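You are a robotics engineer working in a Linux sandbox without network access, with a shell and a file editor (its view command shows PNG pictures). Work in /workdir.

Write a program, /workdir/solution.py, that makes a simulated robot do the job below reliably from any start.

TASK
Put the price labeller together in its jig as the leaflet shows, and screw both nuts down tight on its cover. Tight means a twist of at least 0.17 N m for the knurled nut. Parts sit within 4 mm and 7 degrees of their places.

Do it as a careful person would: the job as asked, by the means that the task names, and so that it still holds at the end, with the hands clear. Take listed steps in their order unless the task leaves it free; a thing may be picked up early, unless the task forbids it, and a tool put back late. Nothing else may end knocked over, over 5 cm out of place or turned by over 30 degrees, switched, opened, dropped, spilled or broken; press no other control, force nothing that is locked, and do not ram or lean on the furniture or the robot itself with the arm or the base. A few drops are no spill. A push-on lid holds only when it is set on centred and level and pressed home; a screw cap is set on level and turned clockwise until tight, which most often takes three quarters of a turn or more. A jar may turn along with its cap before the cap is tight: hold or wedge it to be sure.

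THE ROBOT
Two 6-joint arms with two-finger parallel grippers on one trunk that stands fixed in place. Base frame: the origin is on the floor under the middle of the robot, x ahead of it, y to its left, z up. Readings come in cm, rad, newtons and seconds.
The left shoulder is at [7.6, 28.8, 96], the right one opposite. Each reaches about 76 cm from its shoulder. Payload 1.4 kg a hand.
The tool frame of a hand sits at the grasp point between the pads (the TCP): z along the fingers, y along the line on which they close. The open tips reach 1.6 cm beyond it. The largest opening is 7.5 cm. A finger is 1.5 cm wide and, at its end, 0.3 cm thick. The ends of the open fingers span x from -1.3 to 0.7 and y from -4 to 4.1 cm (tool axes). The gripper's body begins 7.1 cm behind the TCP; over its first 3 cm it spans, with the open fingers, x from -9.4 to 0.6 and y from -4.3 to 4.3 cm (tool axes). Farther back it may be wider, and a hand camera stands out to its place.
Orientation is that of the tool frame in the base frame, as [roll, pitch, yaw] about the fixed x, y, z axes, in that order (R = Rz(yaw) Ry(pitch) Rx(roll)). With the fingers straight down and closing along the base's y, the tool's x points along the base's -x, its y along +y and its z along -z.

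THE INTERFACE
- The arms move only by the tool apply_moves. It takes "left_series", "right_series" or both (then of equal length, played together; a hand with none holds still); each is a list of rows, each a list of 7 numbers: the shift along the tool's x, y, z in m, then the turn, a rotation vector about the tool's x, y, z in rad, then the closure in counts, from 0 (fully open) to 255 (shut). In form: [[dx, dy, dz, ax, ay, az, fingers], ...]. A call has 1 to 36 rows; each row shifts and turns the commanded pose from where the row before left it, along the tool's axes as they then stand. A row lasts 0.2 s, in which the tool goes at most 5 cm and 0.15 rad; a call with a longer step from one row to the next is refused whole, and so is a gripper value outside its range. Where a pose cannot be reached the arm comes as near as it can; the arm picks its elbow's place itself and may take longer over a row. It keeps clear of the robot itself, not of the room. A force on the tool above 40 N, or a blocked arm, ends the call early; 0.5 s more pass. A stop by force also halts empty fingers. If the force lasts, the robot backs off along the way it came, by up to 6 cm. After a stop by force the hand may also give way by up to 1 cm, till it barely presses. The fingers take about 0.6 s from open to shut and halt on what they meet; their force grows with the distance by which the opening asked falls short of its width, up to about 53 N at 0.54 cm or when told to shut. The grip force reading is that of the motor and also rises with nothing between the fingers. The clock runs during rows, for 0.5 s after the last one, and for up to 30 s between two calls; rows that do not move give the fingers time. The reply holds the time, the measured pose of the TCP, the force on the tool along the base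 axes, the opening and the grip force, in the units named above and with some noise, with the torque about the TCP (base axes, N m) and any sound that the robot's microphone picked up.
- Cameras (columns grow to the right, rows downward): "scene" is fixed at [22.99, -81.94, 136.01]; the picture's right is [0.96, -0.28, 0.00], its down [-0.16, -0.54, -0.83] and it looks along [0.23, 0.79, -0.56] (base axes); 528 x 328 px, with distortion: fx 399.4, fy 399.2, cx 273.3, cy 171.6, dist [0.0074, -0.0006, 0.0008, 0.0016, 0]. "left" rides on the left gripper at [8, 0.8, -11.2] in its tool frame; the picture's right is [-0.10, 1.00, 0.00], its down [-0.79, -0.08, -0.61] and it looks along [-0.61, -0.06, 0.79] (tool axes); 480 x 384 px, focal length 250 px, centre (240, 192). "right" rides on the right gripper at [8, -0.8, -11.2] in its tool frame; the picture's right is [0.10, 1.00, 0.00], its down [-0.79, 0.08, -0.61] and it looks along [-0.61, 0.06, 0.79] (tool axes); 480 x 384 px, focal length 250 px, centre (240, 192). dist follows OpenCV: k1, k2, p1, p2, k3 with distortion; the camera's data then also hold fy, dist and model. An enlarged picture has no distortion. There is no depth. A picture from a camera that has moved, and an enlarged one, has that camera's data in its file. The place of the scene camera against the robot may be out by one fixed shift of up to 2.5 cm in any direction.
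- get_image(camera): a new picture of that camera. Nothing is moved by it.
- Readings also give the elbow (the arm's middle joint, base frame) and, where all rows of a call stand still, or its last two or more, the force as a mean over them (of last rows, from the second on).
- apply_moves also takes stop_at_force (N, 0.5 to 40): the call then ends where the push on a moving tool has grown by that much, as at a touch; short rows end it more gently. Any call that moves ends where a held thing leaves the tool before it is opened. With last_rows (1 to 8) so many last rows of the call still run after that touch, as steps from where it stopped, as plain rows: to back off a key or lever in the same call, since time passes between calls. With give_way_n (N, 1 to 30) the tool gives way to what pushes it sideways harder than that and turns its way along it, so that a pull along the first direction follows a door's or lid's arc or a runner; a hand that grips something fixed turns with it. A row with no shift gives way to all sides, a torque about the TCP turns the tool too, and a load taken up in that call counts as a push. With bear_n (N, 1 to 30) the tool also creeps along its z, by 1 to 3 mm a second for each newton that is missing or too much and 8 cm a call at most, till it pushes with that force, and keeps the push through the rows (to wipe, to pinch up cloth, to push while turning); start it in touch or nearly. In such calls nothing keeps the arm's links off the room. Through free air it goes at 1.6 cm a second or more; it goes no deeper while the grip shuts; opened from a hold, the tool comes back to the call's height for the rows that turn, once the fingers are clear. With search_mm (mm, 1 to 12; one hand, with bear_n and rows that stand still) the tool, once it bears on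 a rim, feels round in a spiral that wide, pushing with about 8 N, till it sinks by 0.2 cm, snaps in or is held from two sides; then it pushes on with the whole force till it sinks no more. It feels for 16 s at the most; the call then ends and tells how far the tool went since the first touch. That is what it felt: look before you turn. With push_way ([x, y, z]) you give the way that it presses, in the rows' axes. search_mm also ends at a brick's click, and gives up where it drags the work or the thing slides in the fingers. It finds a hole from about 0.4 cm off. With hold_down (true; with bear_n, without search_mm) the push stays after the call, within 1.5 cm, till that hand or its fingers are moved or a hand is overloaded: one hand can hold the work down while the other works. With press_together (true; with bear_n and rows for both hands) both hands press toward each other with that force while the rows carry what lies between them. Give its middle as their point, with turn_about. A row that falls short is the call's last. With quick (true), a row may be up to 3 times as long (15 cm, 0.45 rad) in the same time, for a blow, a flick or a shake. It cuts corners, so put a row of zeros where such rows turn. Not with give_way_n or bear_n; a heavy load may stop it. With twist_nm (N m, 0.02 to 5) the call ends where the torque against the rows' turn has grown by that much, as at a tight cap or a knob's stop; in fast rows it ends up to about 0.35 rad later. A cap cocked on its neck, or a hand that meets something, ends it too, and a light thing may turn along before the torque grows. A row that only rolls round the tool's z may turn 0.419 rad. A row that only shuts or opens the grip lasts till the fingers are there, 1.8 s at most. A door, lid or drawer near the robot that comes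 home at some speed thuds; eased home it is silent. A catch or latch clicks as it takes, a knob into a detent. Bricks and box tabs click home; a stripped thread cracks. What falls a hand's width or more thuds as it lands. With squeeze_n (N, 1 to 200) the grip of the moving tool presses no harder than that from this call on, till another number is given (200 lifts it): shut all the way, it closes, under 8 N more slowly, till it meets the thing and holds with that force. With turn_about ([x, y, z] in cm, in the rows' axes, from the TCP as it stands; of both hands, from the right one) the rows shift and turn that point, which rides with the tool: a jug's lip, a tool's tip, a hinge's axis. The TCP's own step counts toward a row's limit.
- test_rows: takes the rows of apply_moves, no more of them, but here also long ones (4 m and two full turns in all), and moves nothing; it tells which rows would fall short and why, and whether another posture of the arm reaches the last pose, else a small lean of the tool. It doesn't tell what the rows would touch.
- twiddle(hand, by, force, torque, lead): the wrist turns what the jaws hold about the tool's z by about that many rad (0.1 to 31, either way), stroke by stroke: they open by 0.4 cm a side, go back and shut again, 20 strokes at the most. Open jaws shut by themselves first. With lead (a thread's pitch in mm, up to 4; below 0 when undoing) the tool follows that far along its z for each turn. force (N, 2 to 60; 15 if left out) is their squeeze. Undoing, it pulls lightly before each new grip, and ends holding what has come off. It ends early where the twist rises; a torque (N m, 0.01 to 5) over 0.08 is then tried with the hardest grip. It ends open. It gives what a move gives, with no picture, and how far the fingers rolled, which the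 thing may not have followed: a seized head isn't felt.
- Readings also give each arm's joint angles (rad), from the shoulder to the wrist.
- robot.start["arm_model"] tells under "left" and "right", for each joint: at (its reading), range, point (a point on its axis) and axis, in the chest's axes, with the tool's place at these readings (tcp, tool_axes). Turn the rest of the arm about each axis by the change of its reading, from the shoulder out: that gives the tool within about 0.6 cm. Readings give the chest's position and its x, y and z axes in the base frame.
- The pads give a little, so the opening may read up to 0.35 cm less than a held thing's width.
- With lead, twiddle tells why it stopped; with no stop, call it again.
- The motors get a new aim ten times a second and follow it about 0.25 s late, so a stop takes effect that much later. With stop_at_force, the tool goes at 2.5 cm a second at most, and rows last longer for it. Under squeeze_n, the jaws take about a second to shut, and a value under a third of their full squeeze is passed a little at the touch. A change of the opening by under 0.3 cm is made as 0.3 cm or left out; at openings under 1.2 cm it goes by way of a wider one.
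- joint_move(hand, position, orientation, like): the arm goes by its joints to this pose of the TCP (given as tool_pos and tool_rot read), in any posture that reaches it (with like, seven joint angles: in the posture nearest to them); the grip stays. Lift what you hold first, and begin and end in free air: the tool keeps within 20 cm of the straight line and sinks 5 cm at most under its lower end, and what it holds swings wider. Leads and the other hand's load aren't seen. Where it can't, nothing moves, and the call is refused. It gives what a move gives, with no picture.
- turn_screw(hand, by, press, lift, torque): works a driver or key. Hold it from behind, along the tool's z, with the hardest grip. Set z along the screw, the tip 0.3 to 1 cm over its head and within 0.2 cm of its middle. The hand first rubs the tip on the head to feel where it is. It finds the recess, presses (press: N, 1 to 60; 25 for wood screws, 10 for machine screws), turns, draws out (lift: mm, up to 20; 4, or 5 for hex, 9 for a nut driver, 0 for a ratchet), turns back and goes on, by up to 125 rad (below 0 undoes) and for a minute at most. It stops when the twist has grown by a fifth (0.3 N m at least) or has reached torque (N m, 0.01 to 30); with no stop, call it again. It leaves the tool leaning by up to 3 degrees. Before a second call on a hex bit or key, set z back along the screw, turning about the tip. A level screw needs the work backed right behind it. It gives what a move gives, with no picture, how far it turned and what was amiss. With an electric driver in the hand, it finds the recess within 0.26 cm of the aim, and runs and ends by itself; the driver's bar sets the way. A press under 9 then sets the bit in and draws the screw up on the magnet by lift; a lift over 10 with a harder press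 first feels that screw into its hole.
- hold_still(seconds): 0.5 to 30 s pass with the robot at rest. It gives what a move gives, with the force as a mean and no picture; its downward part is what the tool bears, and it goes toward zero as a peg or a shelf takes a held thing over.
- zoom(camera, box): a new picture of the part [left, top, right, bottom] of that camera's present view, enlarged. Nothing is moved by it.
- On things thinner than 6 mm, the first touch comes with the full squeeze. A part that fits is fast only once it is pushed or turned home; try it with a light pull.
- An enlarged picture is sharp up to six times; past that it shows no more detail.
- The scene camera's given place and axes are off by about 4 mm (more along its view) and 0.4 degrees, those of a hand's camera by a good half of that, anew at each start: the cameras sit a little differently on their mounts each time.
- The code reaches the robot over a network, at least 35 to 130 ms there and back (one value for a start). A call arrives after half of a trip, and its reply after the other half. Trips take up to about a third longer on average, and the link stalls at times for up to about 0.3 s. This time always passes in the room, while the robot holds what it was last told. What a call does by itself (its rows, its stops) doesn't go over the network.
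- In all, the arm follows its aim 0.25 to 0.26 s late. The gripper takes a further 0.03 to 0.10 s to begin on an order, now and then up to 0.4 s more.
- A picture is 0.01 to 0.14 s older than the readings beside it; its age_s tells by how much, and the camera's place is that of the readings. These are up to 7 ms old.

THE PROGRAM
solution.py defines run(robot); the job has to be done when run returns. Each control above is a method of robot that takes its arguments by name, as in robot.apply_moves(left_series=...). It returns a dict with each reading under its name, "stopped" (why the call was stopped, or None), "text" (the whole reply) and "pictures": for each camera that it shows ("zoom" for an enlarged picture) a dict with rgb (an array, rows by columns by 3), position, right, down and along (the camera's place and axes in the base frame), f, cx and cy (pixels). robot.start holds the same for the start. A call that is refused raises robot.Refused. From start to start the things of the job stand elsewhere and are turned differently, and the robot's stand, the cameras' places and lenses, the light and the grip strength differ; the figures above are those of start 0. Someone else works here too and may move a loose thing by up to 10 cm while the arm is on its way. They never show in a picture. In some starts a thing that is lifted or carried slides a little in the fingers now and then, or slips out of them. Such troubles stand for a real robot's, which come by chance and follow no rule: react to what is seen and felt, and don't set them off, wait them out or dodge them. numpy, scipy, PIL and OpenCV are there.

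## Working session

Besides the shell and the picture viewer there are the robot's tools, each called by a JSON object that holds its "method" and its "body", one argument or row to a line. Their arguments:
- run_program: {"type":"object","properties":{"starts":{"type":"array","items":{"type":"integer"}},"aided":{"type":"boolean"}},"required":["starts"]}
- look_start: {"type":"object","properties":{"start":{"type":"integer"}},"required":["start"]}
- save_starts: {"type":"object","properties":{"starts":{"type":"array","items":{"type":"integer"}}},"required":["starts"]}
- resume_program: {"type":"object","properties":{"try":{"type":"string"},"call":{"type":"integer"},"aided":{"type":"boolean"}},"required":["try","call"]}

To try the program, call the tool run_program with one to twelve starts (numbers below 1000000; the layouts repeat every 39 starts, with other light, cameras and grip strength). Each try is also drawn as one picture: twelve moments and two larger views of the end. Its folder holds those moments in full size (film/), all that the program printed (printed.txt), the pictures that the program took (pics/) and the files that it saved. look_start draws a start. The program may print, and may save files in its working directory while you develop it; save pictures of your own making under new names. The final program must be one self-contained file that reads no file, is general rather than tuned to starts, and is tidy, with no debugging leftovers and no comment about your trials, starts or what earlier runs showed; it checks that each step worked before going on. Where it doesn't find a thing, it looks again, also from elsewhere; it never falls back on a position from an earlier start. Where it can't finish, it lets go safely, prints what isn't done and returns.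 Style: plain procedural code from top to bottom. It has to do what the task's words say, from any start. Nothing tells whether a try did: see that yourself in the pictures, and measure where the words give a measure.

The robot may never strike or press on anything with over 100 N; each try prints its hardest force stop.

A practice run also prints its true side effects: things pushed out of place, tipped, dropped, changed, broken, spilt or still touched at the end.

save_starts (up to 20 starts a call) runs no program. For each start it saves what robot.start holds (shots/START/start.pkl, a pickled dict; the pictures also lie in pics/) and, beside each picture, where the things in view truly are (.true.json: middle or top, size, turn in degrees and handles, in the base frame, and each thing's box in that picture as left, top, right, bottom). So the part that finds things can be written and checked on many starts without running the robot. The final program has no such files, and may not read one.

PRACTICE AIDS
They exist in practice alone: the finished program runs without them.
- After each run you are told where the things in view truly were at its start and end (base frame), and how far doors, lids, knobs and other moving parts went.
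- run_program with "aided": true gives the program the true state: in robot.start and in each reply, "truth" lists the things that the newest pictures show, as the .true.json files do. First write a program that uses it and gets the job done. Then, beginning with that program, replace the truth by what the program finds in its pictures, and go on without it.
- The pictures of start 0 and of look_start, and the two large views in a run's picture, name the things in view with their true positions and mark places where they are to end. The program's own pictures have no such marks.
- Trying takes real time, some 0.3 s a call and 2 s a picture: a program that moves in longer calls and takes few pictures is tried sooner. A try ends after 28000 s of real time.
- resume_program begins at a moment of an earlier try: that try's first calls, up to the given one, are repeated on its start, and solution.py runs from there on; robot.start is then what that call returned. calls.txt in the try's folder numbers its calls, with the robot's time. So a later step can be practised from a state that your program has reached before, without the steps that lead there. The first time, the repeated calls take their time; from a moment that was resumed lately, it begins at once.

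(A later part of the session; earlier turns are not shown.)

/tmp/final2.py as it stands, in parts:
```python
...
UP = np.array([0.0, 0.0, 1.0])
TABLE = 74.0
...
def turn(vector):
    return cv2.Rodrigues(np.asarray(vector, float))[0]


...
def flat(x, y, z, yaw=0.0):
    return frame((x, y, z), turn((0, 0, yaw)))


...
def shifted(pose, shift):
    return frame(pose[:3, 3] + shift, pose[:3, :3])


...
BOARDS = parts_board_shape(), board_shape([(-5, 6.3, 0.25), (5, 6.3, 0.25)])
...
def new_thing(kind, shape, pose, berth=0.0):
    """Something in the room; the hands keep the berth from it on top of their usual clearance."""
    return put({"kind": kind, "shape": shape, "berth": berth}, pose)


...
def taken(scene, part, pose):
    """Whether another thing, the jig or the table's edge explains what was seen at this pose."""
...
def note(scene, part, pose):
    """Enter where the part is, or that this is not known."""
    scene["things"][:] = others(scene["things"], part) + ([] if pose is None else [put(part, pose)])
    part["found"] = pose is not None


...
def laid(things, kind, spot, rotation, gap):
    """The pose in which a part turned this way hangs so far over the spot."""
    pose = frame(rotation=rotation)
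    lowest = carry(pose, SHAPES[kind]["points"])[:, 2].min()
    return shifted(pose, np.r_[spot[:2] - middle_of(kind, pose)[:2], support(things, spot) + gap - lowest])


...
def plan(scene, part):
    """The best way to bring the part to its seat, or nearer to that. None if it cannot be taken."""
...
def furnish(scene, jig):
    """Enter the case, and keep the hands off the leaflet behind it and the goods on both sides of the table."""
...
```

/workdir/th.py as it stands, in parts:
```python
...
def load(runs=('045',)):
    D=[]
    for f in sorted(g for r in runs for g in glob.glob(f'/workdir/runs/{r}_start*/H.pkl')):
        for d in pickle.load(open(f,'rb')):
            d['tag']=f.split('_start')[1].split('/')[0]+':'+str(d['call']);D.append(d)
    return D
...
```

```bash
cd /workdir && cat src/d_arm.py; cat harness.py dev_full.py lib.py lg.sh ev.sh
```

```text
# ---------------------------------------------------------------- the arms

SHOULDER, UPPER_ARM, FOREARM, WRIST_DROP = 2.0, 26.4, (24.5, 6.0), 7.4
WRIST_TO_TCP = np.array([4.4, 0.0, 16.63])
FINGERS_DOWN = np.diag([-1.0, 1.0, -1.0])
FRICTION = np.array([0.0025, 0.006, 0.006, 0.005, 0.004, 0.004])

# Errors of the readings: joint zeros (6), sag (4), place of the arm (3), its lean (2), camera on its mount (6).
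USUAL_ERRORS = np.r_[np.zeros(6), 0.01, 0.004, 0.016, 0.008, np.zeros(11)]
ERROR_SPREAD = np.r_[[0.012] * 3, [0.06] * 3, [0.006] * 4, [1.2] * 3, [0.008] * 2, [0.2] * 3, [0.004] * 3]


def hand_turn(yaw, pitch):
    """Fingers closing level, seen from the camera's side toward the yaw, leaning away from it by the pitch."""
    return turn((0, 0, yaw)) @ turn((0, -pitch, 0)) @ FINGERS_DOWN


def chain(arm, angles):
    """Tool pose for the angles slew, shoulder, elbow, wrist, side and roll."""
    slew, shoulder, elbow, wrist, side, roll = angles
    fore = shoulder + elbow - np.pi / 2
    hand = fore + wrist - np.pi / 2
    out = (SHOULDER + UPPER_ARM * np.sin(shoulder) + FOREARM[0] * np.cos(fore) + FOREARM[1] * np.sin(fore)
           - WRIST_DROP * np.sin(hand))
    high = (UPPER_ARM * np.cos(shoulder) - FOREARM[0] * np.sin(fore) + FOREARM[1] * np.cos(fore)
            - WRIST_DROP * np.cos(hand))
    rotation = turn((0, 0, slew)) @ turn((0, hand, 0)) @ turn((side, 0, 0)) @ turn((0, 0, roll)) @ FINGERS_DOWN
    return frame(arm["base"] + (out * np.cos(slew), out * np.sin(slew), high) + rotation @ WRIST_TO_TCP, rotation)


def unchain(arm, pose):
    """Angles for a tool pose; the elbow's is negative where the arm is too short."""
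    x, y, z = pose[:3, 3] - pose[:3, :3] @ WRIST_TO_TCP - arm["base"]
    slew = np.arctan2(y, x)
    rest = turn((0, 0, -slew)) @ pose[:3, :3] @ FINGERS_DOWN
    hand, side, roll = np.arctan2(rest[0, 2], rest[2, 2]), -np.arcsin(rest[1, 2]), np.arctan2(rest[1, 0], rest[1, 1])
    out, high = np.hypot(x, y) - SHOULDER + WRIST_DROP * np.sin(hand), z + WRIST_DROP * np.cos(hand)
    fore = np.hypot(*FOREARM)
    cosine = (out ** 2 + high ** 2 - UPPER_ARM ** 2 - fore ** 2) / (2 * UPPER_ARM * fore)
    bend = np.arccos(np.clip(cosine, -1, 1))
    shoulder = np.arctan2(out, high) - np.arctan2(fore * np.sin(bend), UPPER_ARM + fore * np.cos(bend))
    elbow = bend + np.arctan2(FOREARM[1], FOREARM[0])
    return np.array([slew, shoulder, elbow if cosine < 1 else -cosine, hand + np.pi - shoulder - elbow, side, roll])


def joint_errors(errors, angles):
    _, shoulder, elbow, wrist, side, _ = angles
    fore = np.sin(shoulder + elbow)
    sag = np.array([(np.sin(shoulder) + fore) / 2, fore, np.sin(shoulder + elbow + wrist), -np.sin(side)])
    return errors[:6] + np.r_[0, errors[6:10] * sag, 0]


def stand(arm, errors):
    return nudged(np.eye(4), np.r_[errors[10:15], 0], arm["base"])


def true_tool(arm, angles, errors):
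    return stand(arm, errors) @ chain(arm, angles + joint_errors(errors, angles)) @ frame(arm["pads"])


def true_mount(arm, errors):
    return frame(errors[15:18] - arm["pads"], turn(errors[18:21])) @ arm["mount"]


def angles_for(arm, pose):
    """The readings at which the tool truly has this pose."""
    angles = unchain(arm, arm["unstand"] @ pose @ frame(-arm["pads"]))
    return angles - joint_errors(arm["errors"], angles)


def slack(arm, angles):
    """How far the nearest joint is from where the arm stops being usable."""
    return min(np.min(angles - arm["low"]), np.min(arm["high"] - angles))


def reachable(arm, pose, spare=0.0):
    camera = carry(pose, arm["mount"][:3, 3]) - arm["base"]
    wrist = carry(pose, -WRIST_TO_TCP) - arm["base"]
    return (min(np.hypot(*camera[:2]) + 3, np.hypot(*wrist[:2])) > 14
            and slack(arm, angles_for(arm, pose)) > spare)


def tool(arm):
    return true_tool(arm, arm["angles"], arm["errors"])


def camera_pose(picture):
    return frame(picture["position"], squared_up(np.c_[picture["right"], picture["down"], picture["along"]]))


def read_pose(reply, name):
    return frame(reply[name + "_tool_pos"], Rotation.from_euler("xyz", reply[name + "_tool_rot"]).as_matrix())


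def new_arm(robot, name, things):
    model = robot.start["arm_model"][name]
    limits = np.array(model["range"])
    picture = robot.start["pictures"][name]
    arm = {
        "robot": robot, "things": things, "name": name, "side": 1 if name == "left" else -1,
        "base": np.r_[model["point"][0][:2], model["point"][1][2]] + robot.start["chest position"],
        "low": np.array([-1.6, limits[1, 0], 0.45, limits[4, 0], -1.3, limits[6, 0] + 0.05]),
        "high": np.array([1.6, limits[1, 1], limits[3, 1] - 0.1, limits[4, 1] - 0.03, 1.3, limits[6, 1] - 0.05]),
        "mount": inverse(read_pose(robot.start, name)) @ camera_pose(picture),
        "focal": picture["f"], "centre": np.array([picture["cx"], picture["cy"]], float),
        "errors": USUAL_ERRORS.copy(), "unstand": np.eye(4), "pads": np.zeros(3), "sightings": [],
        "sense": np.ones(6), "trail": np.zeros(6), "approaches": 0, "in_step": False, "parked": False,
        "closure": 0, "load": None, "held": None, "haven": None, "mishaps": [],
    }
    take_readings(arm, robot.start)
    arm["command"], arm["goal"] = arm["angles"].copy(), tool(arm)
    return arm


def take_readings(arm, reply):
    name = arm["name"]
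    arm["angles"] = unchain(arm, read_pose(reply, name))
    arm["width"] = reply[name + "_width"]
    arm["force"] = np.array(reply[name + "_contact_force"], float)
    arm["torque"] = np.array(reply[name + "_wrist_torque"], float)


def calibrate(arm, jig, anchored):
    """Fit the errors of the readings to the camera poses that the case gave away. Gives the jig's pose."""
    def residuals(values):
        errors, place = USUAL_ERRORS + values[3:] * ERROR_SPREAD, jig @ flat(*values[:2], 0, values[2])
        mount = true_mount(arm, errors)
        misses = np.array([difference(true_tool(arm, angles, errors) @ mount, place @ camera)
                           for angles, camera in arm["sightings"]]) / np.repeat([0.07, 0.002], 3)
        misses /= (1 + np.mean(misses ** 2, 1, keepdims=True) / 9) ** 0.25
        return np.r_[misses.ravel(), values[3:], values[:3] * (1e5 if anchored else 0.1)]

    values = least_squares(residuals, np.r_[0, 0, 0, (arm["errors"] - USUAL_ERRORS) / ERROR_SPREAD], max_nfev=15).x
    arm["errors"] = USUAL_ERRORS + values[3:] * ERROR_SPREAD
    arm["unstand"] = inverse(stand(arm, arm["errors"]))
    return jig if anchored else jig @ flat(*values[:2], 0, values[2])


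def play(arm, path, rest=1, **options):
    """Command the joints through a path of angles, a row each. Tells why the arm stopped short, if it did."""
    rows, pose, stopped = [], chain(arm, arm["command"]), None
    for angles in path:
        start, end = pose, chain(arm, angles)
        count = 1 + int(np.max(np.linalg.norm(difference(end, start).reshape(2, 3), axis=1) / (4.9, 0.147)))
        for share in np.arange(1, count + 1) / count:
            step = inverse(pose) @ between(start, end, share)
            pose = pose @ step
            rows.append([*map(float, step[:3, 3] / 100), *map(float, turn_vector(step[:3, :3])), arm["closure"]])
        arm["command"] = np.array(angles)
    rows += [[0.0] * 6 + [arm["closure"]]] * rest
    while rows and not stopped:
        reply = arm["robot"].apply_moves(**{arm["name"] + "_series": rows[:36]}, **options)
        take_readings(arm, reply)
        rows, stopped = rows[36:], reply["stopped"]
    if not stopped and np.linalg.norm((pose - chain(arm, arm["angles"]))[:3, 3]) > 4:
        stopped = "out of reach"
    if stopped:
        arm.update(command=arm["angles"].copy(), goal=tool(arm), in_step=False)
    return stopped


def resume_command(arm):
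    """In free air, give the arm a command that is known, after a stop has changed it."""
    pose = chain(arm, arm["angles"])
    slew, shoulder, elbow, wrist, side, roll = arm["angles"]
    like = [-arm["side"] * slew, shoulder, 0, elbow, wrist, np.pi / 2 + arm["side"] * side, arm["side"] * roll]
    command = arm["angles"].copy()
    try:
        take_readings(arm, arm["robot"].joint_move(
            hand=arm["name"], position=pose[:3, 3].tolist(), like=[float(angle) for angle in like],
            orientation=Rotation.from_matrix(pose[:3, :3]).as_euler("xyz").tolist()))
    except arm["robot"].Refused:
        return
    arm["command"], arm["in_step"] = command, True


def paced(arm, corners, speed):
    """Rows along a path of angles, at up to this many cm a row, easing in and out."""
    poses = [chain(arm, angles) for angles in corners]
    steps = np.array([difference(after, before) for before, after in zip(poses, poses[1:])])
    cost = np.maximum(np.linalg.norm(steps[:, :3], axis=1) / speed,
                      np.linalg.norm(steps[:, 3:], axis=1) / min(0.13, 0.06 * speed))
    done = np.r_[0, np.cumsum(cost + 1e-6)]
    if done[-1] < 1:
        return [corners[-1]]
    pace = np.r_[0.5, np.ones(int(np.ceil(done[-1])) - 1), 0.7, 0.3]
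    marks = np.cumsum(pace) / pace.sum() * done[-1]
    return list(np.array([np.interp(marks, done, joint) for joint in np.transpose(corners)]).T)


def between(start, end, share):
    step = difference(end, start) * share
    return frame(start[:3, 3] + step[:3], turn(step[3:]) @ start[:3, :3])


def line(arm, start, goal):
    """Readings along the straight way between two poses."""
    count = 1 + int(np.linalg.norm(difference(goal, start) * np.repeat([1, 15], 3)))
    path = np.array([angles_for(arm, between(start, goal, share)) for share in np.arange(1, count + 1) / count])
    path[:, 2] = np.maximum(path[:, 2], 0.3)
    return path


def move(arm, goal, speed=1.5, via=(), **options):
    """Go straight on to the pose, with each joint commanded beyond it by as much as it trails."""
    corners, last, marks = [], angles_for(arm, arm["goal"]), [arm["goal"], *via, goal]
    for angles in np.vstack([line(arm, *leg) for leg in zip(marks, marks[1:])]):
        arm["sense"] = np.where(np.abs(angles - last) > 0.001, np.sign(angles - last), arm["sense"])
        lead = arm["sense"] * FRICTION + arm["trail"]
        corners += [angles + lead] if corners else [last + lead, angles + lead]
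        last = angles
    arm["goal"] = goal
    return play(arm, corners[:1] + paced(arm, corners, speed), **options)


def approach(arm, goal):
    """Come down on the pose so that every joint slides a known way, and learn how far each trails its command."""
    end, above = angles_for(arm, goal), shifted(goal, 0.6 * UP)
    back = angles_for(arm, above) - end
    arm["sense"] = np.where(np.abs(back) > 0.0005, -np.sign(back), arm["sense"])
    turning = end - arm["sense"] * (np.maximum(np.abs(back), 0.6 * FRICTION) + FRICTION) + arm["trail"]
    command = end + arm["sense"] * FRICTION + arm["trail"]
    path = paced(arm, [arm["command"], *(line(arm, arm["goal"], above)[:-1] + arm["trail"]), turning], 2.0)
    arm["goal"] = goal
    stopped = play(arm, path + [turning + share * (command - turning) for share in (0, 0.5, 0.85, 1)])
    if not stopped:
        arm["approaches"] += 1
        arm["trail"] = arm["trail"] + np.clip(end - arm["angles"], -0.03, 0.03) / min(arm["approaches"] + 0.15, 3)
    return stopped


def relax(arm):
    """Command the joints to where they are, so that the hand presses on nothing."""
    arm["goal"] = tool(arm)
    return play(arm, [arm["angles"] + arm["trail"]])


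def settle(arm, goal, within, at_worst):
    """Come down on the pose until the readings agree with it, asking a little less at each try."""
    for allowed in np.linspace(within, at_worst, 6):
        if approach(arm, goal):
            return False
        if np.linalg.norm(tool(arm)[:3, 3] - goal[:3, 3]) < allowed:
            return True
    return False


def room_for_hand(arm, pose):
    """The clearance of the hand and of what it holds."""
    things = others(arm["things"], arm["load"])
    gap = room(things, hand_shape(round(arm["width"], 1)), pose)
    return gap if arm["load"] is None else min(gap, room(things, arm["load"]["shape"], pose @ arm["held"]))


def arc(arm, start, end, inward, upward):
    """A path by the joints that sinks no lower than its ends, bent inward and upward by so much."""
    heights, path = (chain(arm, start)[2, 3], chain(arm, end)[2, 3]), []
    for share in np.linspace(0, 1, 25):
        angles, bend = start + share * (end - start), min(1.0, 4 * share, 4 - 4 * share)
        pose = chain(arm, angles)
        shift = (max(0.0, np.interp(share, (0, 1), heights) - pose[2, 3]) + bend * upward) * UP
        bent = unchain(arm, shifted(pose, shift - bend * inward * np.array([np.cos(angles[0]), np.sin(angles[0]), 0])))
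        path.append(bent if slack(arm, bent) > 0 else angles)
    return path


def swing(arm, goal):
    """Go to the pose by the joints, round what stands in the way."""
    if not arm["in_step"]:
        resume_command(arm)
    best = (-np.inf, None)
    for bend in ((0, 0), (2, 2), (6, 0), (6, 5), (-4, 2), (12, 3), (0, 8), (-6, 8), (12, 12)):
        path = arc(arm, arm["command"], angles_for(arm, goal), *bend)
        gaps = [room_for_hand(arm, true_tool(arm, angles, arm["errors"])) for angles in path]
        best = max(best, (min(gaps[1:-1]), path), key=lambda entry: entry[0])
        if best[0] >= min(0.8, gaps[0], gaps[-1]):
            break
    arm.update(goal=goal, trail=np.zeros(6), approaches=0)
    return play(arm, paced(arm, best[1], 4.0 if arm["load"] is None else 2.5))


def set_fingers(arm, opening, squeeze=200):
    arm["closure"] = int(np.clip(round(255 * (1 - opening / 7.5)), 0, 255))
    return play(arm, [], rest=3, squeeze_n=squeeze)


# ---------------------------------------------------------------- pictures

def eye_of(arm, pose=None):
    """The whole field of the hand's camera, now or at a tool pose."""
    pose = tool(arm) if pose is None else pose
    return {"pose": pose @ true_mount(arm, arm["errors"]), "f": arm["focal"], "centre": arm["centre"]}


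def look(arm, at=None, margin=8):
    """A picture from the hand's camera, enlarged to the given points if there are any."""
    view, size = eye_of(arm), 2 * arm["centre"]
    if at is None:
        picture = arm["robot"].get_image(camera=arm["name"])["pictures"][arm["name"]]
    else:
        pixels = np.clip(project(view, at), 0, size)
        part = size * np.clip(np.max((np.ptp(pixels, axis=0) + 2 * margin) / size), 1 / 6, 1)
        corner = np.clip((pixels.min(0) + pixels.max(0) - part) / 2, 0, size - part)
        box = [int(round(value)) for value in (*corner, *(corner + part))]
        picture = arm["robot"].zoom(camera=arm["name"], box=box)["pictures"]["zoom"]
    rgb = np.ascontiguousarray(picture["rgb"])
    view.update(rgb=rgb, smooth=cv2.GaussianBlur(rgb.astype(np.float32), (0, 0), 0.7), f=picture["f"],
                centre=np.array([picture["cx"], picture["cy"]], float),
                blockers=placed(hand_shape(round(arm["width"], 1))["solids"][:-1], tool(arm)))
    v, u = np.mgrid[4:rgb.shape[0]:8, 4:rgb.shape[1]:8]
    rays = np.c_[(np.c_[u.ravel(), v.ravel()] - view["centre"]) / view["f"], np.ones(u.size)]
    covered = hidden(carry(view["pose"], 25 * rays), view["pose"][:3, 3], view["blockers"], grow=0.25)
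    view["free"] = cv2.resize((~covered).reshape(u.shape).astype(np.float32), rgb.shape[1::-1])
    return view

"""dev wrapper: logs what the program does (log.txt), keeps the views (V.pkl), and the scene at checkpoints"""
import lib,os,pickle,time,traceback,numpy as np
from lib import *
G=vars(lib);S={'calls':0,'views':[],'scene':None,'truth':None,'t':0}
def log(*a):
    with open('log.txt','a') as f: print(f"[{S['calls']}]",*a,file=f)
def r(x,k=10): return '('+','.join(f'{v:.1f}' for v in np.ravel(x)*k)+')'
def drift():
    for t in S['truth']:
        if t['name'] in('ink roller','feed wheel','squeeze lever','labeller case','labeller cover','return spring','print head','label roll') and S['scene'] and any(p['done'] and p['kind'].split()[-1]==t['name'].split()[-1] for p in S['scene']['parts']) or t['name']=='labeller case':
            now=np.r_[t['centre'],t['yaw']];old=S.setdefault('at',{}).setdefault(t['name'],now)
            if np.abs(now-old)[:3].max()>.25 or abs(wrapped(now[3]-old[3],360))>3.5: log('DRIFT',t['name'],old,now,t['tilt']);S['at'][t['name']]=now
def verdict():
    T=[t for ts in S.get('seen',{}).values() for t in ts];c=[t for t in T if t['name']=='labeller case']
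    if not c: return 'no truth'
    want={'print head':(1.21,7.69,76.8),'ink roller':(-2.78,9.25,76.7),'feed wheel':(-2.78,5.25,76.7),'squeeze lever':(-3.75,-4.8,76.7),'return spring':(1.39,-5.55,77.3),'label roll':(1.42,1.65,76.8),'labeller cover':(0,0,78.4),'knurled nut':None}
    out=[];c=np.r_[c[0]['centre'][:2],0]
    for n,w in want.items():
        ts=[t for t in T if t['name']==n]
        if not ts: out.append(n.split()[-1]+' ?')
        for t in ts:
            d=np.linalg.norm(t['centre']-c-w) if w else abs(t['centre'][2]-79.0)*3
            out.append(f"{n.split()[-1]} {d*10:.0f}"+('!!' if d>.33 or (t['tilt']>5 and 'spring' not in n) or (abs(t['yaw']+90)>4 and n in('print head','squeeze lever','labeller cover')) else ''))
    return ' '.join(out)
class Proxy:
    def __init__(s,rb): s.rb=rb;s.start=rb.start;s.Refused=rb.Refused
    def __getattr__(s,n):
        def call(**k):
            if S['calls']>S.get('cap',1100): raise RuntimeError('call cap')
            x=getattr(s.rb,n)(**k);S['calls']+=1;S['last']=x;S['t']=x.get('time_s',S['t'])
            if x.get('truth'): S['truth']=x['truth'];drift();S.setdefault('seen',{}).update({t['name']:[u for u in x['truth'] if u['name']==t['name']] for t in x['truth']})
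            if x.get('stopped'): log('STOPPED',n,x['stopped'])
            if 'ound' in x['text'] or 'heard' in x['text']: log('TEXT',[l for l in x['text'].split('\n') if 'ound' in l or 'heard' in l])
            return x
        return call
def wrap(name,after,before=None):
    f=G[name]
    def g(*a,**k):
        b=before(*a,**k) if before else None
        x=f(*a,**k);after(x,b,*a,**k);return x
    G[name]=g
def short(p): return p['kind'].split()[-1]
def injig(kind,pose):
    q=inverse(S['scene']['jig'])@pose;return f"{r(middle_of(kind,q),1)} y{np.degrees(heading(q)):.0f} T{np.degrees(lean(q)):.0f}"
def a_look(v,b,arm,*a,**k): S['views'].append(dict(call=S['calls'],view={k:x for k,x in v.items() if k in('rgb','pose','f','centre','blockers')},tool=tool(arm),hand=arm['name'],width=arm['width'],truth=S['truth'],fits=[]))
wrap('look',a_look)
def a_fp(x,b,kind,pose,views,*a,**k):
    S['score']=x[1]
    if len(views)==1 and S['views'] and views[0]['rgb'] is S['views'][-1]['view']['rgb']: S['views'][-1]['fits']=[(kind,x[0],x[1],pose)]
wrap('fit_part',a_fp)
wrap('fit_shape',lambda x,b,*a,**k:S.update(fs=max(S.get('fs',(0,0)),x[1:])))
wrap('identify',lambda x,b,kind,*a,**k:log('  identify',kind,f'{x[0]:.2f}',injig(kind,x[1]) if x[1] is not None else ''))
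def a_plan(x,b,scene,part):
    if x is None: return log('PLAN',short(part),'none')
    T=x['pose']@x['grasp']['pose'];U=x['goal']@x['grasp']['pose']
    log('PLAN',short(part),x['arm']['name'],f"cost {x['cost']:.1f} pitch {np.degrees(-np.arcsin(T[2,0])):.0f} open {x['opening']:.1f}",'seat' if x['seats'] else 'via '+injig(part['kind'],x['goal']),'q',r(angles_for(x['arm'],T),1),r(angles_for(x['arm'],U),1))
wrap('plan',a_plan)
wrap('approach',lambda x,b,arm,goal:log('    approach',r(tool(arm)[:3,3]-goal[:3,3]),'rot',r(difference(tool(arm),goal)[3:],1000)))
wrap('move',lambda x,b,arm,goal,*a,**k:len(a)>1 or log('    move',f'z{goal[2,3]-TABLE:.1f}',r(tool(arm)[:3,3]-goal[:3,3]),'F',r(arm['force'],1),f"w{arm['width']:.2f}"))
def a_sp(x,b,scene,arm,part,pose,spread,reach,axes=np.eye(3),*a):
    k=part['kind']
    log('   sight',short(part),f"{S['score']:.2f}",'NONE' if x is None else r(axes.T@(middle_of(k,x)-middle_of(k,pose)))+' deg'+r(axes.T@difference(x,pose)[3:],57.3))
wrap('sight_part',a_sp)
def a_sj(x,b,scene,arm,*a):
    p=tool(arm)[:3,3];log('   jig',f"{S['fs'][0]:.2f} n{S['fs'][1]}",r(carry(x@inverse(scene['jig']),p)-p),'mrad'+r(difference(x,scene['jig'])[3:],1000))
    S['views'][-1]['fits']=[('case',x,S['fs'][0],scene['jig'])]
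wrap('sight_jig',a_sj,lambda *a:S.update(fs=(0,0)))
wrap('pick',lambda x,b,scene,part,way:log('  pick',short(part),x,f"w {way['arm']['width']:.2f}/{way['grasp']['width']:.2f}"))
wrap('lifts_case',lambda x,b,*a:x and log('  LIFTS CASE'))
wrap('relax',lambda x,b,arm:log('    relax',r(tool(arm)[:3,3]-b),'F',r(arm['force'],1)),lambda arm:tool(arm)[:3,3])
wrap('feel_round',lambda x,b,arm,*a:log('    feel',r(tool(arm)[:3,3]-arm['goal'][:3,3])))
wrap('hand_over',lambda x,b,*a:log('  hand_over',x))
wrap('take',lambda x,b,scene,part,way:x or log('  TAKE FAILED',short(part),f"w {way['arm']['width']:.2f}/{way['grasp']['width']:.2f}"))
wrap('insert',lambda x,b,*a:log('  insert',x))
wrap('start_nut',lambda x,b,*a:log('  start_nut',x))
wrap('sight_seat',lambda x,b,scene,arm,seat:log('   off',r((tool(arm)@arm['held']-x)[:3,3])))
wrap('search',lambda x,b,scene,part,*a:log('  SEARCH',short(part),x))
def nut_truth(): return [(x['centre'],x['yaw'],x['tilt']) for x in S['truth'] or [] if 'nut' in x['name']]
wrap('stroke',lambda x,b,arm,start,centre,first,last,**k:'rest' in k or log('    stroke',f'{first:.2f}>{last:.2f} tq {arm["torque"][2]:.2f}',r(tool(arm)[:3,3]-arm['goal'][:3,3]),f"w{arm['width']:.2f}",x or ''))
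wrap('plan_strokes',lambda x,b,*a:log('STROKES',x and (x[0]['name'],f'pitch {np.degrees(-np.arcsin(x[1][2,0])):.0f} span {x[2]:.1f}'),nut_truth()))
wrap('screw',lambda x,b,*a:log('  SCREW',x))
wrap('feel_twist',lambda x,b,arm,*a:log('   twist',f'{x[0]:.2f}',r(x[1][1:],100),r(tool(arm)[:3,3]-arm['goal'][:3,3]),f"w{arm['width']:.2f}"))
wrap('tighten',lambda x,b,*a:log('TIGHT' if x else 'NOT TIGHT',nut_truth()))
def snapshot(scene,tag):
    rb=scene['arms'][0]['robot']
    for a in scene['arms']: a['robot']=None
    pickle.dump(scene,open(f'scene_{tag}.pkl','wb'))
    for a in scene['arms']: a['robot']=rb
    log('SNAP',tag)
def a_as(x,b,scene,part):
    log('DONE' if x else 'FAILED',short(part),r(middle_of(part['kind'],part['pose'])-middle_of(part['kind'],scene['jig']@part['seat'])) if 'pose' in part else '',f"t={S['t']:.0f}");snapshot(scene,[p is part for p in scene['parts']].index(True)+1)
wrap('assemble',a_as)
wrap('new_scene',lambda x,*a:S.update(scene=x))
def a_survey(x,b,scene):
    out=[]
    for p in scene['parts']:
        ts=[t for n,g in S.get('seen',{}).items() if n.split()[-1]==short(p) for t in g]
        if not p['found']: out.append(short(p)+' unfound');continue
        m=middle_of(p['kind'],p['pose']);t=min(ts,key=lambda t:np.linalg.norm(m-t['centre']),default=None)
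        if t is None: continue
        dy=wrapped(np.degrees(heading(p['pose']))-90-t['yaw'],360);dt=np.degrees(lean(p['pose']))-t['tilt']
        if np.linalg.norm(m-t['centre'])>2 or short(p) in('head','lever','cover') and (abs(dt)>15 or abs(dy)>15 and t['tilt']<30): out.append(f"{short(p)} off {r(m-t['centre'],1)} yaw {dy:.0f} tilt {dt:.0f}/{t['tilt']}")
    log('SURVEY',out);snapshot(scene,0)
wrap('survey',a_survey)
def restore(robot,path):
    sc=pickle.load(open(path,'rb'));S['scene']=sc
    for a in sc['arms']: a['robot']=robot;a.setdefault('mishaps',[])
    sc.setdefault('case missed',0)
    for p in sc['parts']: p.setdefault('blanks',[]);p.setdefault('looks',0)
    for p,(k,seat) in zip(sc['parts'],SEATS): p['shape']=SHAPES[k];p['seat']=seat;p.setdefault('run down',False);p.setdefault('done',lib.is_seated(sc,p))
    return sc
def go(robot,body):
    try: body(Proxy(robot))
    except Exception: log(traceback.format_exc());print(traceback.format_exc())
    print('VERDICT',verdict(),S['calls']);log('VERDICT',verdict())
    pickle.dump(S['views'],open('V.pkl','wb'))
def resync(sc,robot):
    for a in sc['arms']:
        take_readings(a,robot.start);a.update(command=a['angles'].copy(),goal=tool(a),in_step=False,parked=False,load=None,closure=int(np.clip(round(255*(1-a['width']/7.5)),0,255)))
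# ---- dev only: let a carried part fall, to practise the recovery
def arm_drops(kinds,seed,lo=.1,hi=.95):
    rnd=np.random.default_rng(seed);S['drops']={k:rnd.uniform(lo,hi) for k in kinds}
    f=G['play'];sw=G['swing']
    def swing(arm,goal):
        if arm['load'] is not None and arm['load']['kind'] in S['drops'] and arm['in_step'] and np.linalg.norm(goal[:3,3]-arm['goal'][:3,3])>5: S['drop_now']=S['drops'].pop(arm['load']['kind'])
        return sw(arm,goal)
    def play(arm,path,rest=1,**o):
        share=S.pop('drop_now',None)
        if share is None: return f(arm,path,rest,**o)
        k=max(1,int(share*len(path))-1);f(arm,path[:k],0,**o)
        arm['closure']=int(255*(1-(arm['width']+.6)/7.5));f(arm,path[k:k+2],1);arm['closure']=255;f(arm,[],3)
        log('DROP',short(arm['load']),injig(arm['load']['kind'],tool(arm)@arm['held']))
        arm.update(goal=tool(arm),in_step=False);return 'dev drop'
    G['play']=play;G['swing']=swing
def true_of(part):
    c=S['scene']['jig'];return [(r(carry(inverse(c),t['centre']),1),t['tilt']) for t in S['truth'] or [] if t['name'].split()[-1]==short(part)]
wrap('locate',lambda x,b,scene,part,pose:log('  LOCATED',short(part),x,true_of(part)))
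import sys; sys.path.insert(0,'/workdir')
from harness import *
def run(robot): go(robot,lib.run)
import glob,pickle,os,sys
for _f in sorted(glob.glob('/workdir/src/*.py')): exec(compile(open(_f).read(),_f,'exec'))
from dev import show,rectify
np.set_printoptions(precision=3,suppress=True,linewidth=170)
def overlay(view,items,s=2,col=(0,255,0)):
    im=cv2.resize(view['rgb'],None,fx=s,fy=s,interpolation=cv2.INTER_CUBIC)
    for shape,pose in items:
        _,P,_=visible_edges(shape,pose,view,[])
        for u in project(view,carry(pose,P)): cv2.circle(im,(int((u[0]*s-.5)*16),int((u[1]*s-.5)*16)),int(16*max(.6,s*.6)),col,-1,cv2.LINE_AA,4)
    return im
def slim(v): return {k:x for k,x in v.items() if k!='smooth'}
def fat(v): return dict(v,smooth=cv2.GaussianBlur(v['rgb'].astype(np.float32),(0,0),0.7))
#!/bin/bash
# lg.sh run start [from] [to] [pattern]
awk -v a=${3:-0} -v b=${4:-99999} '{c=substr($1,2)+0} c>=a&&c<=b' runs/$(printf %03d $1)_start$2/log.txt | grep -E "${5:-.}" | sed -E 's/ q \(.*//; s/  +/ /g; s/ rot \(.*//' | cut -c1-${W:-130}
#!/bin/bash
# ev.sh run : notable events per start
for d in runs/$(printf %03d $1)_start*; do echo "== ${d##*start}: $(grep -E 'LIFTS|DRIFT labeller|TAKE FAILED|SEARCH|STOPPED|TEXT|False|NOT TIGHT|PLAN .* none|NONE|FAILED|Error' $d/log.txt | sed -E 's/STOPPED apply_moves stopped in row [0-9]+ \((left|right) hand\): (.{22}).*/STOP \2/; s/ w [0-9.\/]+//; s/  +/ /g' | cut -c1-50 | head -${2:-12} | tr '\n' ';')"; done
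```

```bash
cd /workdir && cat src/a_geometry.py; sed -n '/def hand_shape/,/^def /p' src/*.py; cat vv.py; cat t38.py; cat dev_probe.py
```

```text
"""Put the price labeller together in its jig and tighten both nuts.

The hand cameras find the case and the parts by fitting their shapes to the pictures; the case also serves to
calibrate each arm. The parts go in by the leaflet's order: print head, ink roller, feed wheel, lever, spring, label
roll, cover, nuts. Each is seen on its seat before the next is taken. The job itself is in do_job, near the end.

Lengths are in cm, angles in rad unless a name says degrees. Poses are 4 x 4 matrices in the base frame.
"""
import functools
import itertools

import cv2
import numpy as np
from scipy import ndimage
from scipy.optimize import least_squares
from scipy.spatial import ConvexHull
from scipy.spatial.transform import Rotation

HANDS = ("left", "right")
UP = np.array([0.0, 0.0, 1.0])
TABLE = 74.0


# ---------------------------------------------------------------- geometry

def turn(vector):
    return cv2.Rodrigues(np.asarray(vector, float))[0]


def turn_vector(rotation):
    return Rotation.from_matrix(rotation).as_rotvec()


def frame(position=(0, 0, 0), rotation=None):
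    pose = np.eye(4)
    pose[:3, 3] = position
    if rotation is not None:
        pose[:3, :3] = rotation
    return pose


def flat(x, y, z, yaw=0.0):
    return frame((x, y, z), turn((0, 0, yaw)))


def inverse(pose):
    return frame(-pose[:3, :3].T @ pose[:3, 3], pose[:3, :3].T)


def carry(pose, points):
    return np.asarray(points, float) @ pose[:3, :3].T + pose[:3, 3]


def shifted(pose, shift):
    return frame(pose[:3, 3] + shift, pose[:3, :3])


def nudged(pose, step, pivot):
    """The pose shifted by step[:3] and turned by step[3:] about the pivot."""
    rotation = turn(step[3:])
    return frame(pivot + step[:3] - rotation @ pivot, rotation) @ pose


def difference(pose, other):
    """Shift and turn that lead from the other pose to this one."""
    return np.r_[pose[:3, 3] - other[:3, 3], turn_vector(pose[:3, :3] @ other[:3, :3].T)]


def unit(vector):
    return vector / np.maximum(np.linalg.norm(vector, axis=-1, keepdims=True), 1e-9)


def squared_up(matrix):
    left, _, right = np.linalg.svd(np.asarray(matrix, float))
    return left @ right


def heading(pose):
    return np.arctan2(pose[1, 0], pose[0, 0])


def lean(pose):
    return np.arccos(np.clip(pose[2, 2], -1, 1))


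def wrapped(angle, period=2 * np.pi):
    return (angle + period / 2) % period - period / 2


# ---------------------------------------------------------------- shapes as edges and convex solids

def new_shape():
    return {"points": np.zeros((0, 3)), "tangents": np.zeros((0, 3)), "barrels": [], "solids": [], "paint": {},
            "rough": 0.03}


def add_line(shape, start, end, step=0.3, margin=0.1):
    start, end = np.array(start, float), np.array(end, float)
    length = np.linalg.norm(end - start)
    margin = min(margin, 0.3 * length)
    along = np.linspace(margin, length - margin, max(2, int(length / step)))
    tangent = (end - start) / length
    shape["points"] = np.vstack([shape["points"], start + along[:, None] * tangent])
    shape["tangents"] = np.vstack([shape["tangents"], np.tile(tangent, (len(along), 1))])


def add_loop(shape, corners, z, step=0.3, margin=0.1):
    for start, end in zip(corners, np.roll(corners, -1, axis=0)):
        add_line(shape, (*start, z), (*end, z), step, margin)


def add_ring(shape, x, y, radius, z, count=24):
    angle = np.arange(count) * 2 * np.pi / count
    spokes = np.c_[np.cos(angle), np.sin(angle), 0 * angle]
    shape["points"] = np.vstack([shape["points"], (x, y, z) + radius * spokes])
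    shape["tangents"] = np.vstack([shape["tangents"], np.cross(UP, spokes)])


def prism(corners, low, high):
    """Planes (outward normal, offset) of an upright convex prism."""
    corners = np.array(corners, float)
    sides = np.roll(corners, -1, axis=0) - corners
    normals = unit(np.c_[sides[:, 1], -sides[:, 0]])
    normals *= np.sign(np.sum(normals * (corners - corners.mean(0)), 1))[:, None]
    walls = np.c_[normals, np.zeros(len(corners)), -np.sum(normals * corners, 1)]
    return np.vstack([walls, (0, 0, 1, -high), (0, 0, -1, low)])


def rectangle(x0, x1, y0, y1):
    return np.array([(x0, y0), (x1, y0), (x1, y1), (x0, y1)], float)


def disc(x, y, radius, count=12):
    angle = np.arange(count) * 2 * np.pi / count
    return np.c_[x + radius * np.cos(angle), y + radius * np.sin(angle)]


def add_block(shape, corners, low, high, step=0.3):
    add_loop(shape, corners, high, step)
    add_loop(shape, corners, low, step)
    shape["solids"].append(prism(corners, low, high))


def add_post(shape, x, y, radius, low, high, chamfer=(0.0, 0.0), count=24):
    """An upright cylinder whose top may be chamfered by (inward, downward)."""
    shoulder = high - chamfer[1]
    add_ring(shape, x, y, radius, low, count)
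    add_ring(shape, x, y, radius, shoulder, count)
    shape["barrels"].append((x, y, radius, low, shoulder))
    shape["solids"].append(prism(disc(x, y, radius), low, shoulder))
    if chamfer[1]:
        add_ring(shape, x, y, radius - chamfer[0], high, count)
        shape["solids"].append(prism(disc(x, y, radius - 0.7 * chamfer[0]), shoulder - 0.1, high))


def add_paint(shape, colour, places, z):
    shape["paint"][colour] = np.vstack([shape["paint"].get(colour, np.zeros((0, 3))), [(*at, z) for at in places]])


def hull(points):
    return np.unique(ConvexHull(np.array(points, float)).equations.round(6), axis=0)


def inset(corners, distance):
    """An anticlockwise outline moved inward."""
    sides = unit(np.roll(corners, -1, axis=0) - corners)
    after = np.c_[-sides[:, 1], sides[:, 0]]
    before = np.roll(after, 1, axis=0)
    return corners + distance * (after + before) / (1 + np.sum(after * before, 1))[:, None]


def placed(solids, pose):
    back = inverse(pose)
    return [planes @ back for planes in solids]


def joined(shape, other, pose):
    """One shape of two; the other one stands upright at this pose in the first."""
    barrels = [(*carry(pose, (x, y, 0))[:2], radius, low + pose[2, 3], high + pose[2, 3])
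               for x, y, radius, low, high in other["barrels"]]
    return dict(shape, points=np.vstack([shape["points"], carry(pose, other["points"])]),
                tangents=np.vstack([shape["tangents"], other["tangents"] @ pose[:3, :3].T]),
                solids=shape["solids"] + placed(other["solids"], pose), barrels=shape["barrels"] + barrels)


def hidden(points, eye, solids, grow=-0.02):
    """Which points the solids hide from the eye."""
    rays = eye - points
    length = np.linalg.norm(rays, axis=1)
    rays = rays / length[:, None]
    covered = np.zeros(len(points), bool)
    for planes in solids:
        height = points @ planes[:, :3].T + planes[:, 3] - grow
        rate = rays @ planes[:, :3].T
        crossing = -height / np.where(np.abs(rate) < 1e-9, 1e-9, rate)
        entry = np.where(rate < -1e-9, crossing, 0).max(1)
        leave = np.minimum(np.where(rate >= -1e-9, crossing, np.inf).min(1), length)
        covered |= leave > entry + 0.01
    return covered


def clearances(points, solids):
    """How far each point stays from the solids, at least; below zero inside them."""
    planes = np.vstack(solids)
    firsts = np.cumsum([0] + [len(solid) for solid in solids[:-1]])
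    return np.maximum.reduceat(planes[:, :3] @ points.T + planes[:, 3:], firsts, axis=0).min(0)


def clearance(points, solids):
    return clearances(points, solids).min() if len(points) and len(solids) else np.inf

def hand_shape(opening):
    shape = new_shape()
    for side in (-1, 1):
        sections = np.array(finger_corners(side, opening))
        for near, far, step in zip(sections, sections[1:], (0.3, 1, 1.5)):
            shape["solids"].append(hull(np.vstack([near, far])))
            for start, end in zip(near, far):
                add_line(shape, start, end, step, 0)
        add_line(shape, sections[0, 0], sections[0, 2], 0.25, 0)
    bodies = ([(x, y, z) for x in (-9.6, 0.8) for y in (-4.4, 4.4) for z in (-6.5, -10)],
              [(x, y, z) for x, y in disc(-4.4, 0, 3.6, 8) for z in (-10, -20)],
              [(x, y, z) for x, z in ((8.7, -10.65), (10.3, -12), (9, -13.8), (7.1, -12.3)) for y in (-2.3, 2.3)])
    shape["points"] = np.vstack([shape["points"], *bodies])
    shape["solids"] += [hull(body) for body in bodies]
    return shape


def fingertips_shape(opening):
"""vv.py [-s scale] [-n] run:start:call ... -> /tmp/a.png"""
from lib import *
from PIL import Image
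_C={}
def V(run,s):
    if (run,s) not in _C: _C[run,s]=pickle.load(open(f'/workdir/runs/{int(run):03d}_start{s}/V.pkl','rb'))
    return _C[run,s]
def getv(run,s,c):
    e=min(V(run,s),key=lambda e:abs(e['call']-c));v=fat(e['view']);rgb=v['rgb']
    vv,u=np.mgrid[4:rgb.shape[0]:8,4:rgb.shape[1]:8];rays=np.c_[(np.c_[u.ravel(),vv.ravel()]-v['centre'])/v['f'],np.ones(u.size)]
    cov=hidden(carry(v['pose'],25*rays),v['pose'][:3,3],v['blockers'],grow=.25);v['free']=cv2.resize((~cov).reshape(u.shape).astype(np.float32),rgb.shape[1::-1])
    return e,v
if __name__=='__main__':
    A=sys.argv[1:];sc=.7;no=False;ims=[]
    if A[0]=='-s': sc=float(A[1]);A=A[2:]
    if A[0]=='-n': no=True;A=A[1:]
    for a in A:
        run,s,cs=a.split(':')
        for c in cs.split(','):
            e,v=getv(run,s,int(c))
            im=overlay(v,[] if no else [(CASE if f[0]=='case' else SHAPES[f[0]],f[1]) for f in e['fits']],sc)
            im=cv2.resize(im,(int(480*sc),int(384*sc)));cv2.putText(im,f"{s}:{e['call']}",(3,14),0,.5,(255,255,0),1);ims.append(im)
    n=min(len(ims),int(1400/480/sc));ims+=[ims[0]*0]*(-len(ims)%n)
    Image.fromarray(np.vstack([np.hstack(ims[i:i+n]) for i in range(0,len(ims),n)])).save('/tmp/a.png')
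from lib import *
import time
rng=np.random.default_rng(int(sys.argv[1]));t0=time.time();n=0
while time.time()-t0<float(sys.argv[2]):
    s=rng.choice([0,3,6,9,10,12,13]);sc=pickle.load(open(f'runs/027_start{s}/scene_0.pkl','rb'))
    k=rng.choice([0,1,2,3,3,4,5,7]);p=sc['parts'][k];kind=p['kind']
    for q in sc['parts'][:k]: note(sc,q,sc['jig']@q['seat']);q['done']=True
    note(sc,p,None)
    for _ in range(200):
        xy=np.array([rng.uniform(23,76.5),rng.uniform(-13,45) if kind!='nut' else rng.uniform(-50,8)])
        if rng.random()<.5: xy[0]=rng.choice([rng.uniform(23,28),rng.uniform(66,76.5) if kind!="nut" else rng.uniform(60,69)])
        d=min(np.linalg.norm(xy-a['base'][:2]) for a in sc['arms'])
        pose=laid(sc['things'],kind,np.r_[xy,0],turn(rng.uniform(-np.pi,np.pi)*UP),0)
        if d<69.3 and (kind!="nut" or xy[0]<69) and xy[1]-sc["jig"][1,3]<45 and room(sc['things'],p['shape'],shifted(pose,1.01*UP))>.99 and room([t for t in sc['things'] if t['kind']!='board'],p['shape'],shifted(pose,.3*UP))>.29 and len({support(sc['things'],c) for c in carry(pose,p['shape']['points'][::7])})==1: break
    else: continue
    note(sc,p,pose);t=time.time();w=plan(sc,p);n+=1
    if w is None or w['cost']>6: print(s,kind,xy.round(1),(xy-sc['jig'][:2,3]).round(1),f'd{d:.0f} yaw{np.degrees(heading(pose)):.0f}','NONE' if w is None else f"cost {w['cost']:.1f} {w['seats']}",f'{time.time()-t:.0f}s',flush=True)
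print(n)
import pickle, numpy as np
from PIL import Image
def run(robot):
    s=robot.start
    pickle.dump(dict(s),open('start.pkl','wb'))
    print({k:v for k,v in s.items() if k in('time_s','left_tool_pos','left_tool_rot','left_width','right_tool_pos','right_width')})
    for n,p in s.get('pictures',{}).items(): Image.fromarray(np.asarray(p['rgb']).astype('uint8')).save(f'probe_{n}.png')
    for t in s.get('truth') or []:
        if 'head' in t['name'] or 'lever' in t['name']: print(t['name'],t['centre'],t['yaw'],t['tilt'])
```

```bash
cd /workdir
export OMP_NUM_THREADS=1 OPENBLAS_NUM_THREADS=1; ls runs/047_start*/scene_0.pkl | head -3; cat > t60.py <<'E'
from lib import *
import time
def scene_for(run,s,jig,board=None):
    sc=pickle.load(open(f'runs/{run:03d}_start{s}/scene_0.pkl','rb'))
    for p in sc['parts']: note(sc,p,None)
    furnish(sc,flat(*jig,sc['jig'][2,3]))
    if board: sc['things'].append(new_thing('board',BOARDS[0],flat(*board[:2],TABLE,np.radians(board[2]+90))))
    return sc
if __name__=='__main__':
  for s in (59,60,61):
    sc=scene_for(47,s,(41,-14),(37.5,15.3,-89));print([a['base'] for a in sc['arms']],[a['errors'][10:13] for a in sc['arms']])
    p=sc['parts'][3]
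    pose=laid(sc['things'],'lever',np.array([21.7,22.8,0]),turn(np.radians(-70+90)*UP),0);pose=shifted(pose,.7*UP)
    note(sc,p,pose);w=plan(sc,p);print('lever',w and (w['cost'],w['arm']['name'],w['seats']),taken(sc,p,pose))
    sc=scene_for(47,s,(41,6),(37.4,33.8,-99))
    p=sc['parts'][4]
    pose=laid(sc['things'],'spring',np.array([19.6,13.9,0]),turn(np.radians(127+90)*UP),0)
    note(sc,p,pose);w=plan(sc,p);print('spring',w and (w['cost'],w['arm']['name'],w['seats']),taken(sc,p,pose))
E
python t60.py; for s in 34 36; do echo == $s; tail -60 runs/048_start$s/calls.txt | cut -c1-90 | awk 'NR%3==0'; done
```

```text
runs/047_start59/scene_0.pkl
runs/047_start60/scene_0.pkl
runs/047_start61/scene_0.pkl
[array([ 5.99, 29.98, 96.01]), array([  5.99, -30.02,  96.01])] [array([-0.   , -0.   ,  0.091]), array([ 0.031, -0.005,  0.306])]
lever (np.float64(2.157607972612738), 'right', True) False
spring (np.float64(3.9098955372951636), 'left', False) False
[array([ 5.99, 29.99, 96.  ]), array([  5.99, -30.01,  96.  ])] [array([-0.   , -0.   , -0.446]), array([-0.795, -0.332, -0.007])]
lever (np.float64(2.1658488798223843), 'right', True) False
spring (np.float64(3.906791503120701), 'left', False) False
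[array([ 6.01, 29.99, 95.99]), array([  6.01, -30.01,  95.99])] [array([-0.   , -0.   , -0.492]), array([-0.339, -0.444, -0.006])]
lever (np.float64(2.151864171429352), 'right', True) False
spring (np.float64(3.8993701837683448), 'left', False) False
== 34
254 435.8 s apply_moves
257 437.7 s zoom
260 439.8 s zoom
263 445.8 s apply_moves
266 450.1 s apply_moves
269 457.1 s apply_moves
272 461.9 s zoom
275 465.5 s zoom
278 474.8 s apply_moves
281 478.4 s zoom
284 488.5 s apply_moves
287 496.2 s zoom
290 507.5 s apply_moves
293 511.1 s zoom
296 522.7 s apply_moves
299 528.8 s zoom
302 540.6 s apply_moves
305 544.2 s zoom
308 555.8 s apply_moves
311 563.4 s apply_moves
== 36
477 926.5 s apply_moves
480 928.6 s zoom
483 933.1 s apply_moves
486 942.2 s apply_moves
489 946.0 s zoom
492 953.1 s zoom
495 958.8 s apply_moves
498 965.6 s apply_moves
501 973.5 s apply_moves
504 979.5 s apply_moves
507 986.0 s apply_moves
510 993.6 s apply_moves
513 998.8 s apply_moves
516 1003.5 s apply_moves
519 1009.1 s apply_moves
522 1015.0 s apply_moves
525 1019.7 s apply_moves
528 1024.8 s apply_moves
531 1031.1 s apply_moves
534 1035.2 s apply_moves
```

```bash
cd /workdir && cp dev_full.py solution.py
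```

```text
(no output)
```

{"method": "run_program", "body": {
  "starts": [34,36],
  "aided": true
}}

```text
start 34: the program ran to its end; ended at 554 s after 318 calls; force stops 0; side effects: none; picture: runs/049_start34/film.png
truly, at the start (base frame, cm): label roll middle [64.1, 14.6, 75.1], turned -98.0 degrees; feed wheel middle [45.6, 6.1, 75.8], turned 81.0 degrees; ink roller middle [28.6, 6.8, 75.8], turned -45.0 degrees; print head middle [38.8, 13.3, 75.9], turned -30.0 degrees; return spring middle [31.0, 25.1, 75.4], turned 102.0 degrees; squeeze lever middle [21.7, 22.8, 75.6], turned -70.0 degrees; labeller cover middle [35.6, -44.0, 76.1], turned 155.0 degrees; knurled nut middle [22.8, -17.0, 74.6], turned 57.0 degrees; knurled nut middle [51.6, -7.4, 74.6], turned 74.0 degrees; labeller case middle [41.2, -13.9, 77.3], turned -90.0 degrees; labeller jig middle [41.0, -14.0, 75.2], turned -90.0 degrees; labeller parts board middle [37.5, 15.3, 75.2], turned -89.0 degrees; cover board middle [37.6, -43.5, 74.8], turned -89.0 degrees; labeller leaflet middle [67.0, -18.1, 87.3], turned -82.0 degrees
truly, at the end (base frame, cm): label roll middle [64.1, 14.6, 75.1], turned -98.0 degrees; feed wheel middle [38.4, -8.7, 76.7], turned 84.0 degrees; ink roller middle [38.4, -4.7, 76.7], turned -34.0 degrees; print head middle [42.5, -6.3, 76.8], turned -90.0 degrees; return spring middle [31.0, 25.1, 75.4], turned 102.0 degrees; squeeze lever middle [21.7, 22.8, 75.6], turned -70.0 degrees; labeller cover middle [35.6, -44.0, 76.1], turned 155.0 degrees; knurled nut middle [22.8, -17.0, 74.6], turned 57.0 degrees; knurled nut middle [51.6, -7.4, 74.6], turned 74.0 degrees; small toilet cleaner bottle middle [56.6, 40.1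, 82.9], turned 78.0 degrees; labeller parts board middle [37.5, 15.3, 75.2], turned -89.0 degrees; cover board middle [37.6, -43.5, 74.8], turned -89.0 degrees; bleach ticket middle [43.6, 47.2, 77.1], turned -90.0 degrees; small bathroom cleaner bottle middle [64.4, 40.2, 82.9], turned -84.0 degrees; ticket board middle [46.0, 52.0, 75.0], turned -90.0 degrees; delivery tray middle [60.5, 49.0, 75.1], turned -90.0 degrees
truly, parts that move: yellow display tray left inner wall turns from 90 (shut) to 0 (open) degrees: 0 at the start, 0 to 0 on the way, 0 at the end
Not done: the lever is not in its place, and the later steps are not done.
VERDICT head 1 roller 1 wheel 1 lever 445!! spring 462!! roll 345!! cover 306!! nut 132!! nut 132!! 318

start 36: the program ran to its end; ended at 2138 s after 1016 calls; force stops 0; side effects: none; picture: runs/049_start36/film.png
truly, at the start (base frame, cm): label roll middle [28.2, 15.2, 75.1], turned -173.0 degrees; feed wheel middle [33.1, 26.8, 75.8], turned 70.0 degrees; ink roller middle [39.1, 23.5, 75.8], turned -152.0 degrees; print head middle [35.4, 34.3, 75.9], turned -116.0 degrees; return spring middle [19.6, 13.9, 74.6], turned 127.0 degrees; squeeze lever middle [22.7, 41.1, 75.7], turned -19.0 degrees; labeller cover middle [40.4, -28.6, 76.1], turned 10.0 degrees; knurled nut middle [27.6, -2.8, 74.6], turned -173.0 degrees; knurled nut middle [52.3, -10.8, 74.6], turned -21.0 degrees; labeller parts board middle [37.4, 33.8, 75.2], turned -99.0 degrees; labeller case middle [41.2, 6.1, 77.3], turned -90.0 degrees; labeller jig middle [41.0, 6.0, 75.2], turned -90.0 degrees; cover board middle [34.2, -24.7, 74.8], turned -84.0 degrees; labeller leaflet middle [69.7, 9.1, 87.3], turned -80.0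 degrees
truly, at the end (base frame, cm): squeeze lever middle [37.5, 1.2, 76.7], turned -90.0 degrees; labeller cover middle [41.2, 6.1, 78.4], turned -90.0 degrees; knurled nut middle [44.5, 16.6, 79.0], turned -134.0 degrees; knurled nut middle [42.6, -4.2, 79.0], turned -15.0 degrees; labeller parts board middle [37.4, 33.8, 75.2], turned -99.0 degrees; cover board middle [34.2, -24.7, 74.8], turned -84.0 degrees; cistern block box middle [51.0, -43.5, 78.1], turned -86.0 degrees; yellow display tray left front ear middle [46.1, -58.9, 74.1], turned to 0.0 degrees (shut 90.0, open 0.0); bleach ticket middle [43.6, 67.2, 77.1], turned -90.0 degrees; yellow display tray left inner wall middle [55.5, -53.1, 74.1], turned to 0.0 degrees (shut 90.0, open 0.0); small toilet cleaner bottle middle [56.6, 60.1, 82.9], turned 78.0 degrees; cistern block box middle [60.0, -43.0, 78.1], turned -96.0 degrees; toilet cleaner ticket middle [48.4, 67.2, 77.1], turned -90.0 degrees; yellow display tray left wall top middle [55.5, -56.0, 74.1], turned to 0.0 degrees (shut 90.0, open 0.0); yellow display tray left outer wall middle [55.5, -59.0, 74.1], turned to 0.0 degrees (shut 90.0, open 0.0); yellow display tray front wall middle [45.9, -73.0, 74.1], turned to 0.0 degrees (shut 90.0, open 0.0)
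truly, parts that move: yellow display tray left front ear turns from 90 (shut) to 0 (open) degrees: 0 at the start, 0 to 0 on the way, 0 at the end; yellow display tray left inner wall turns from 90 (shut) to 0 (open) degrees: 0 at the start, 0 to 0 on the way, 0 at the end; yellow display tray left wall top turns from 90 (shut) to 0 (open) degrees: 0 at the start, 0 to 0 on the way, 0 at the end; yellow display tray left outer wall turns from 90 (shut) to 0 (open) degrees: 0 at the start, 0 to 0 on the way, 0 at the end; yellow display tray front wall turns from 90 (shut) to 0 (open) degrees: 0 at the start, 0 to 0 on the way, 0 at the end
The labeller is put together and both nuts are tight.
VERDICT head 0 roller 1 wheel 1 lever 0 spring 1 roll 1 cover 1 nut 0 nut 0 1016
```

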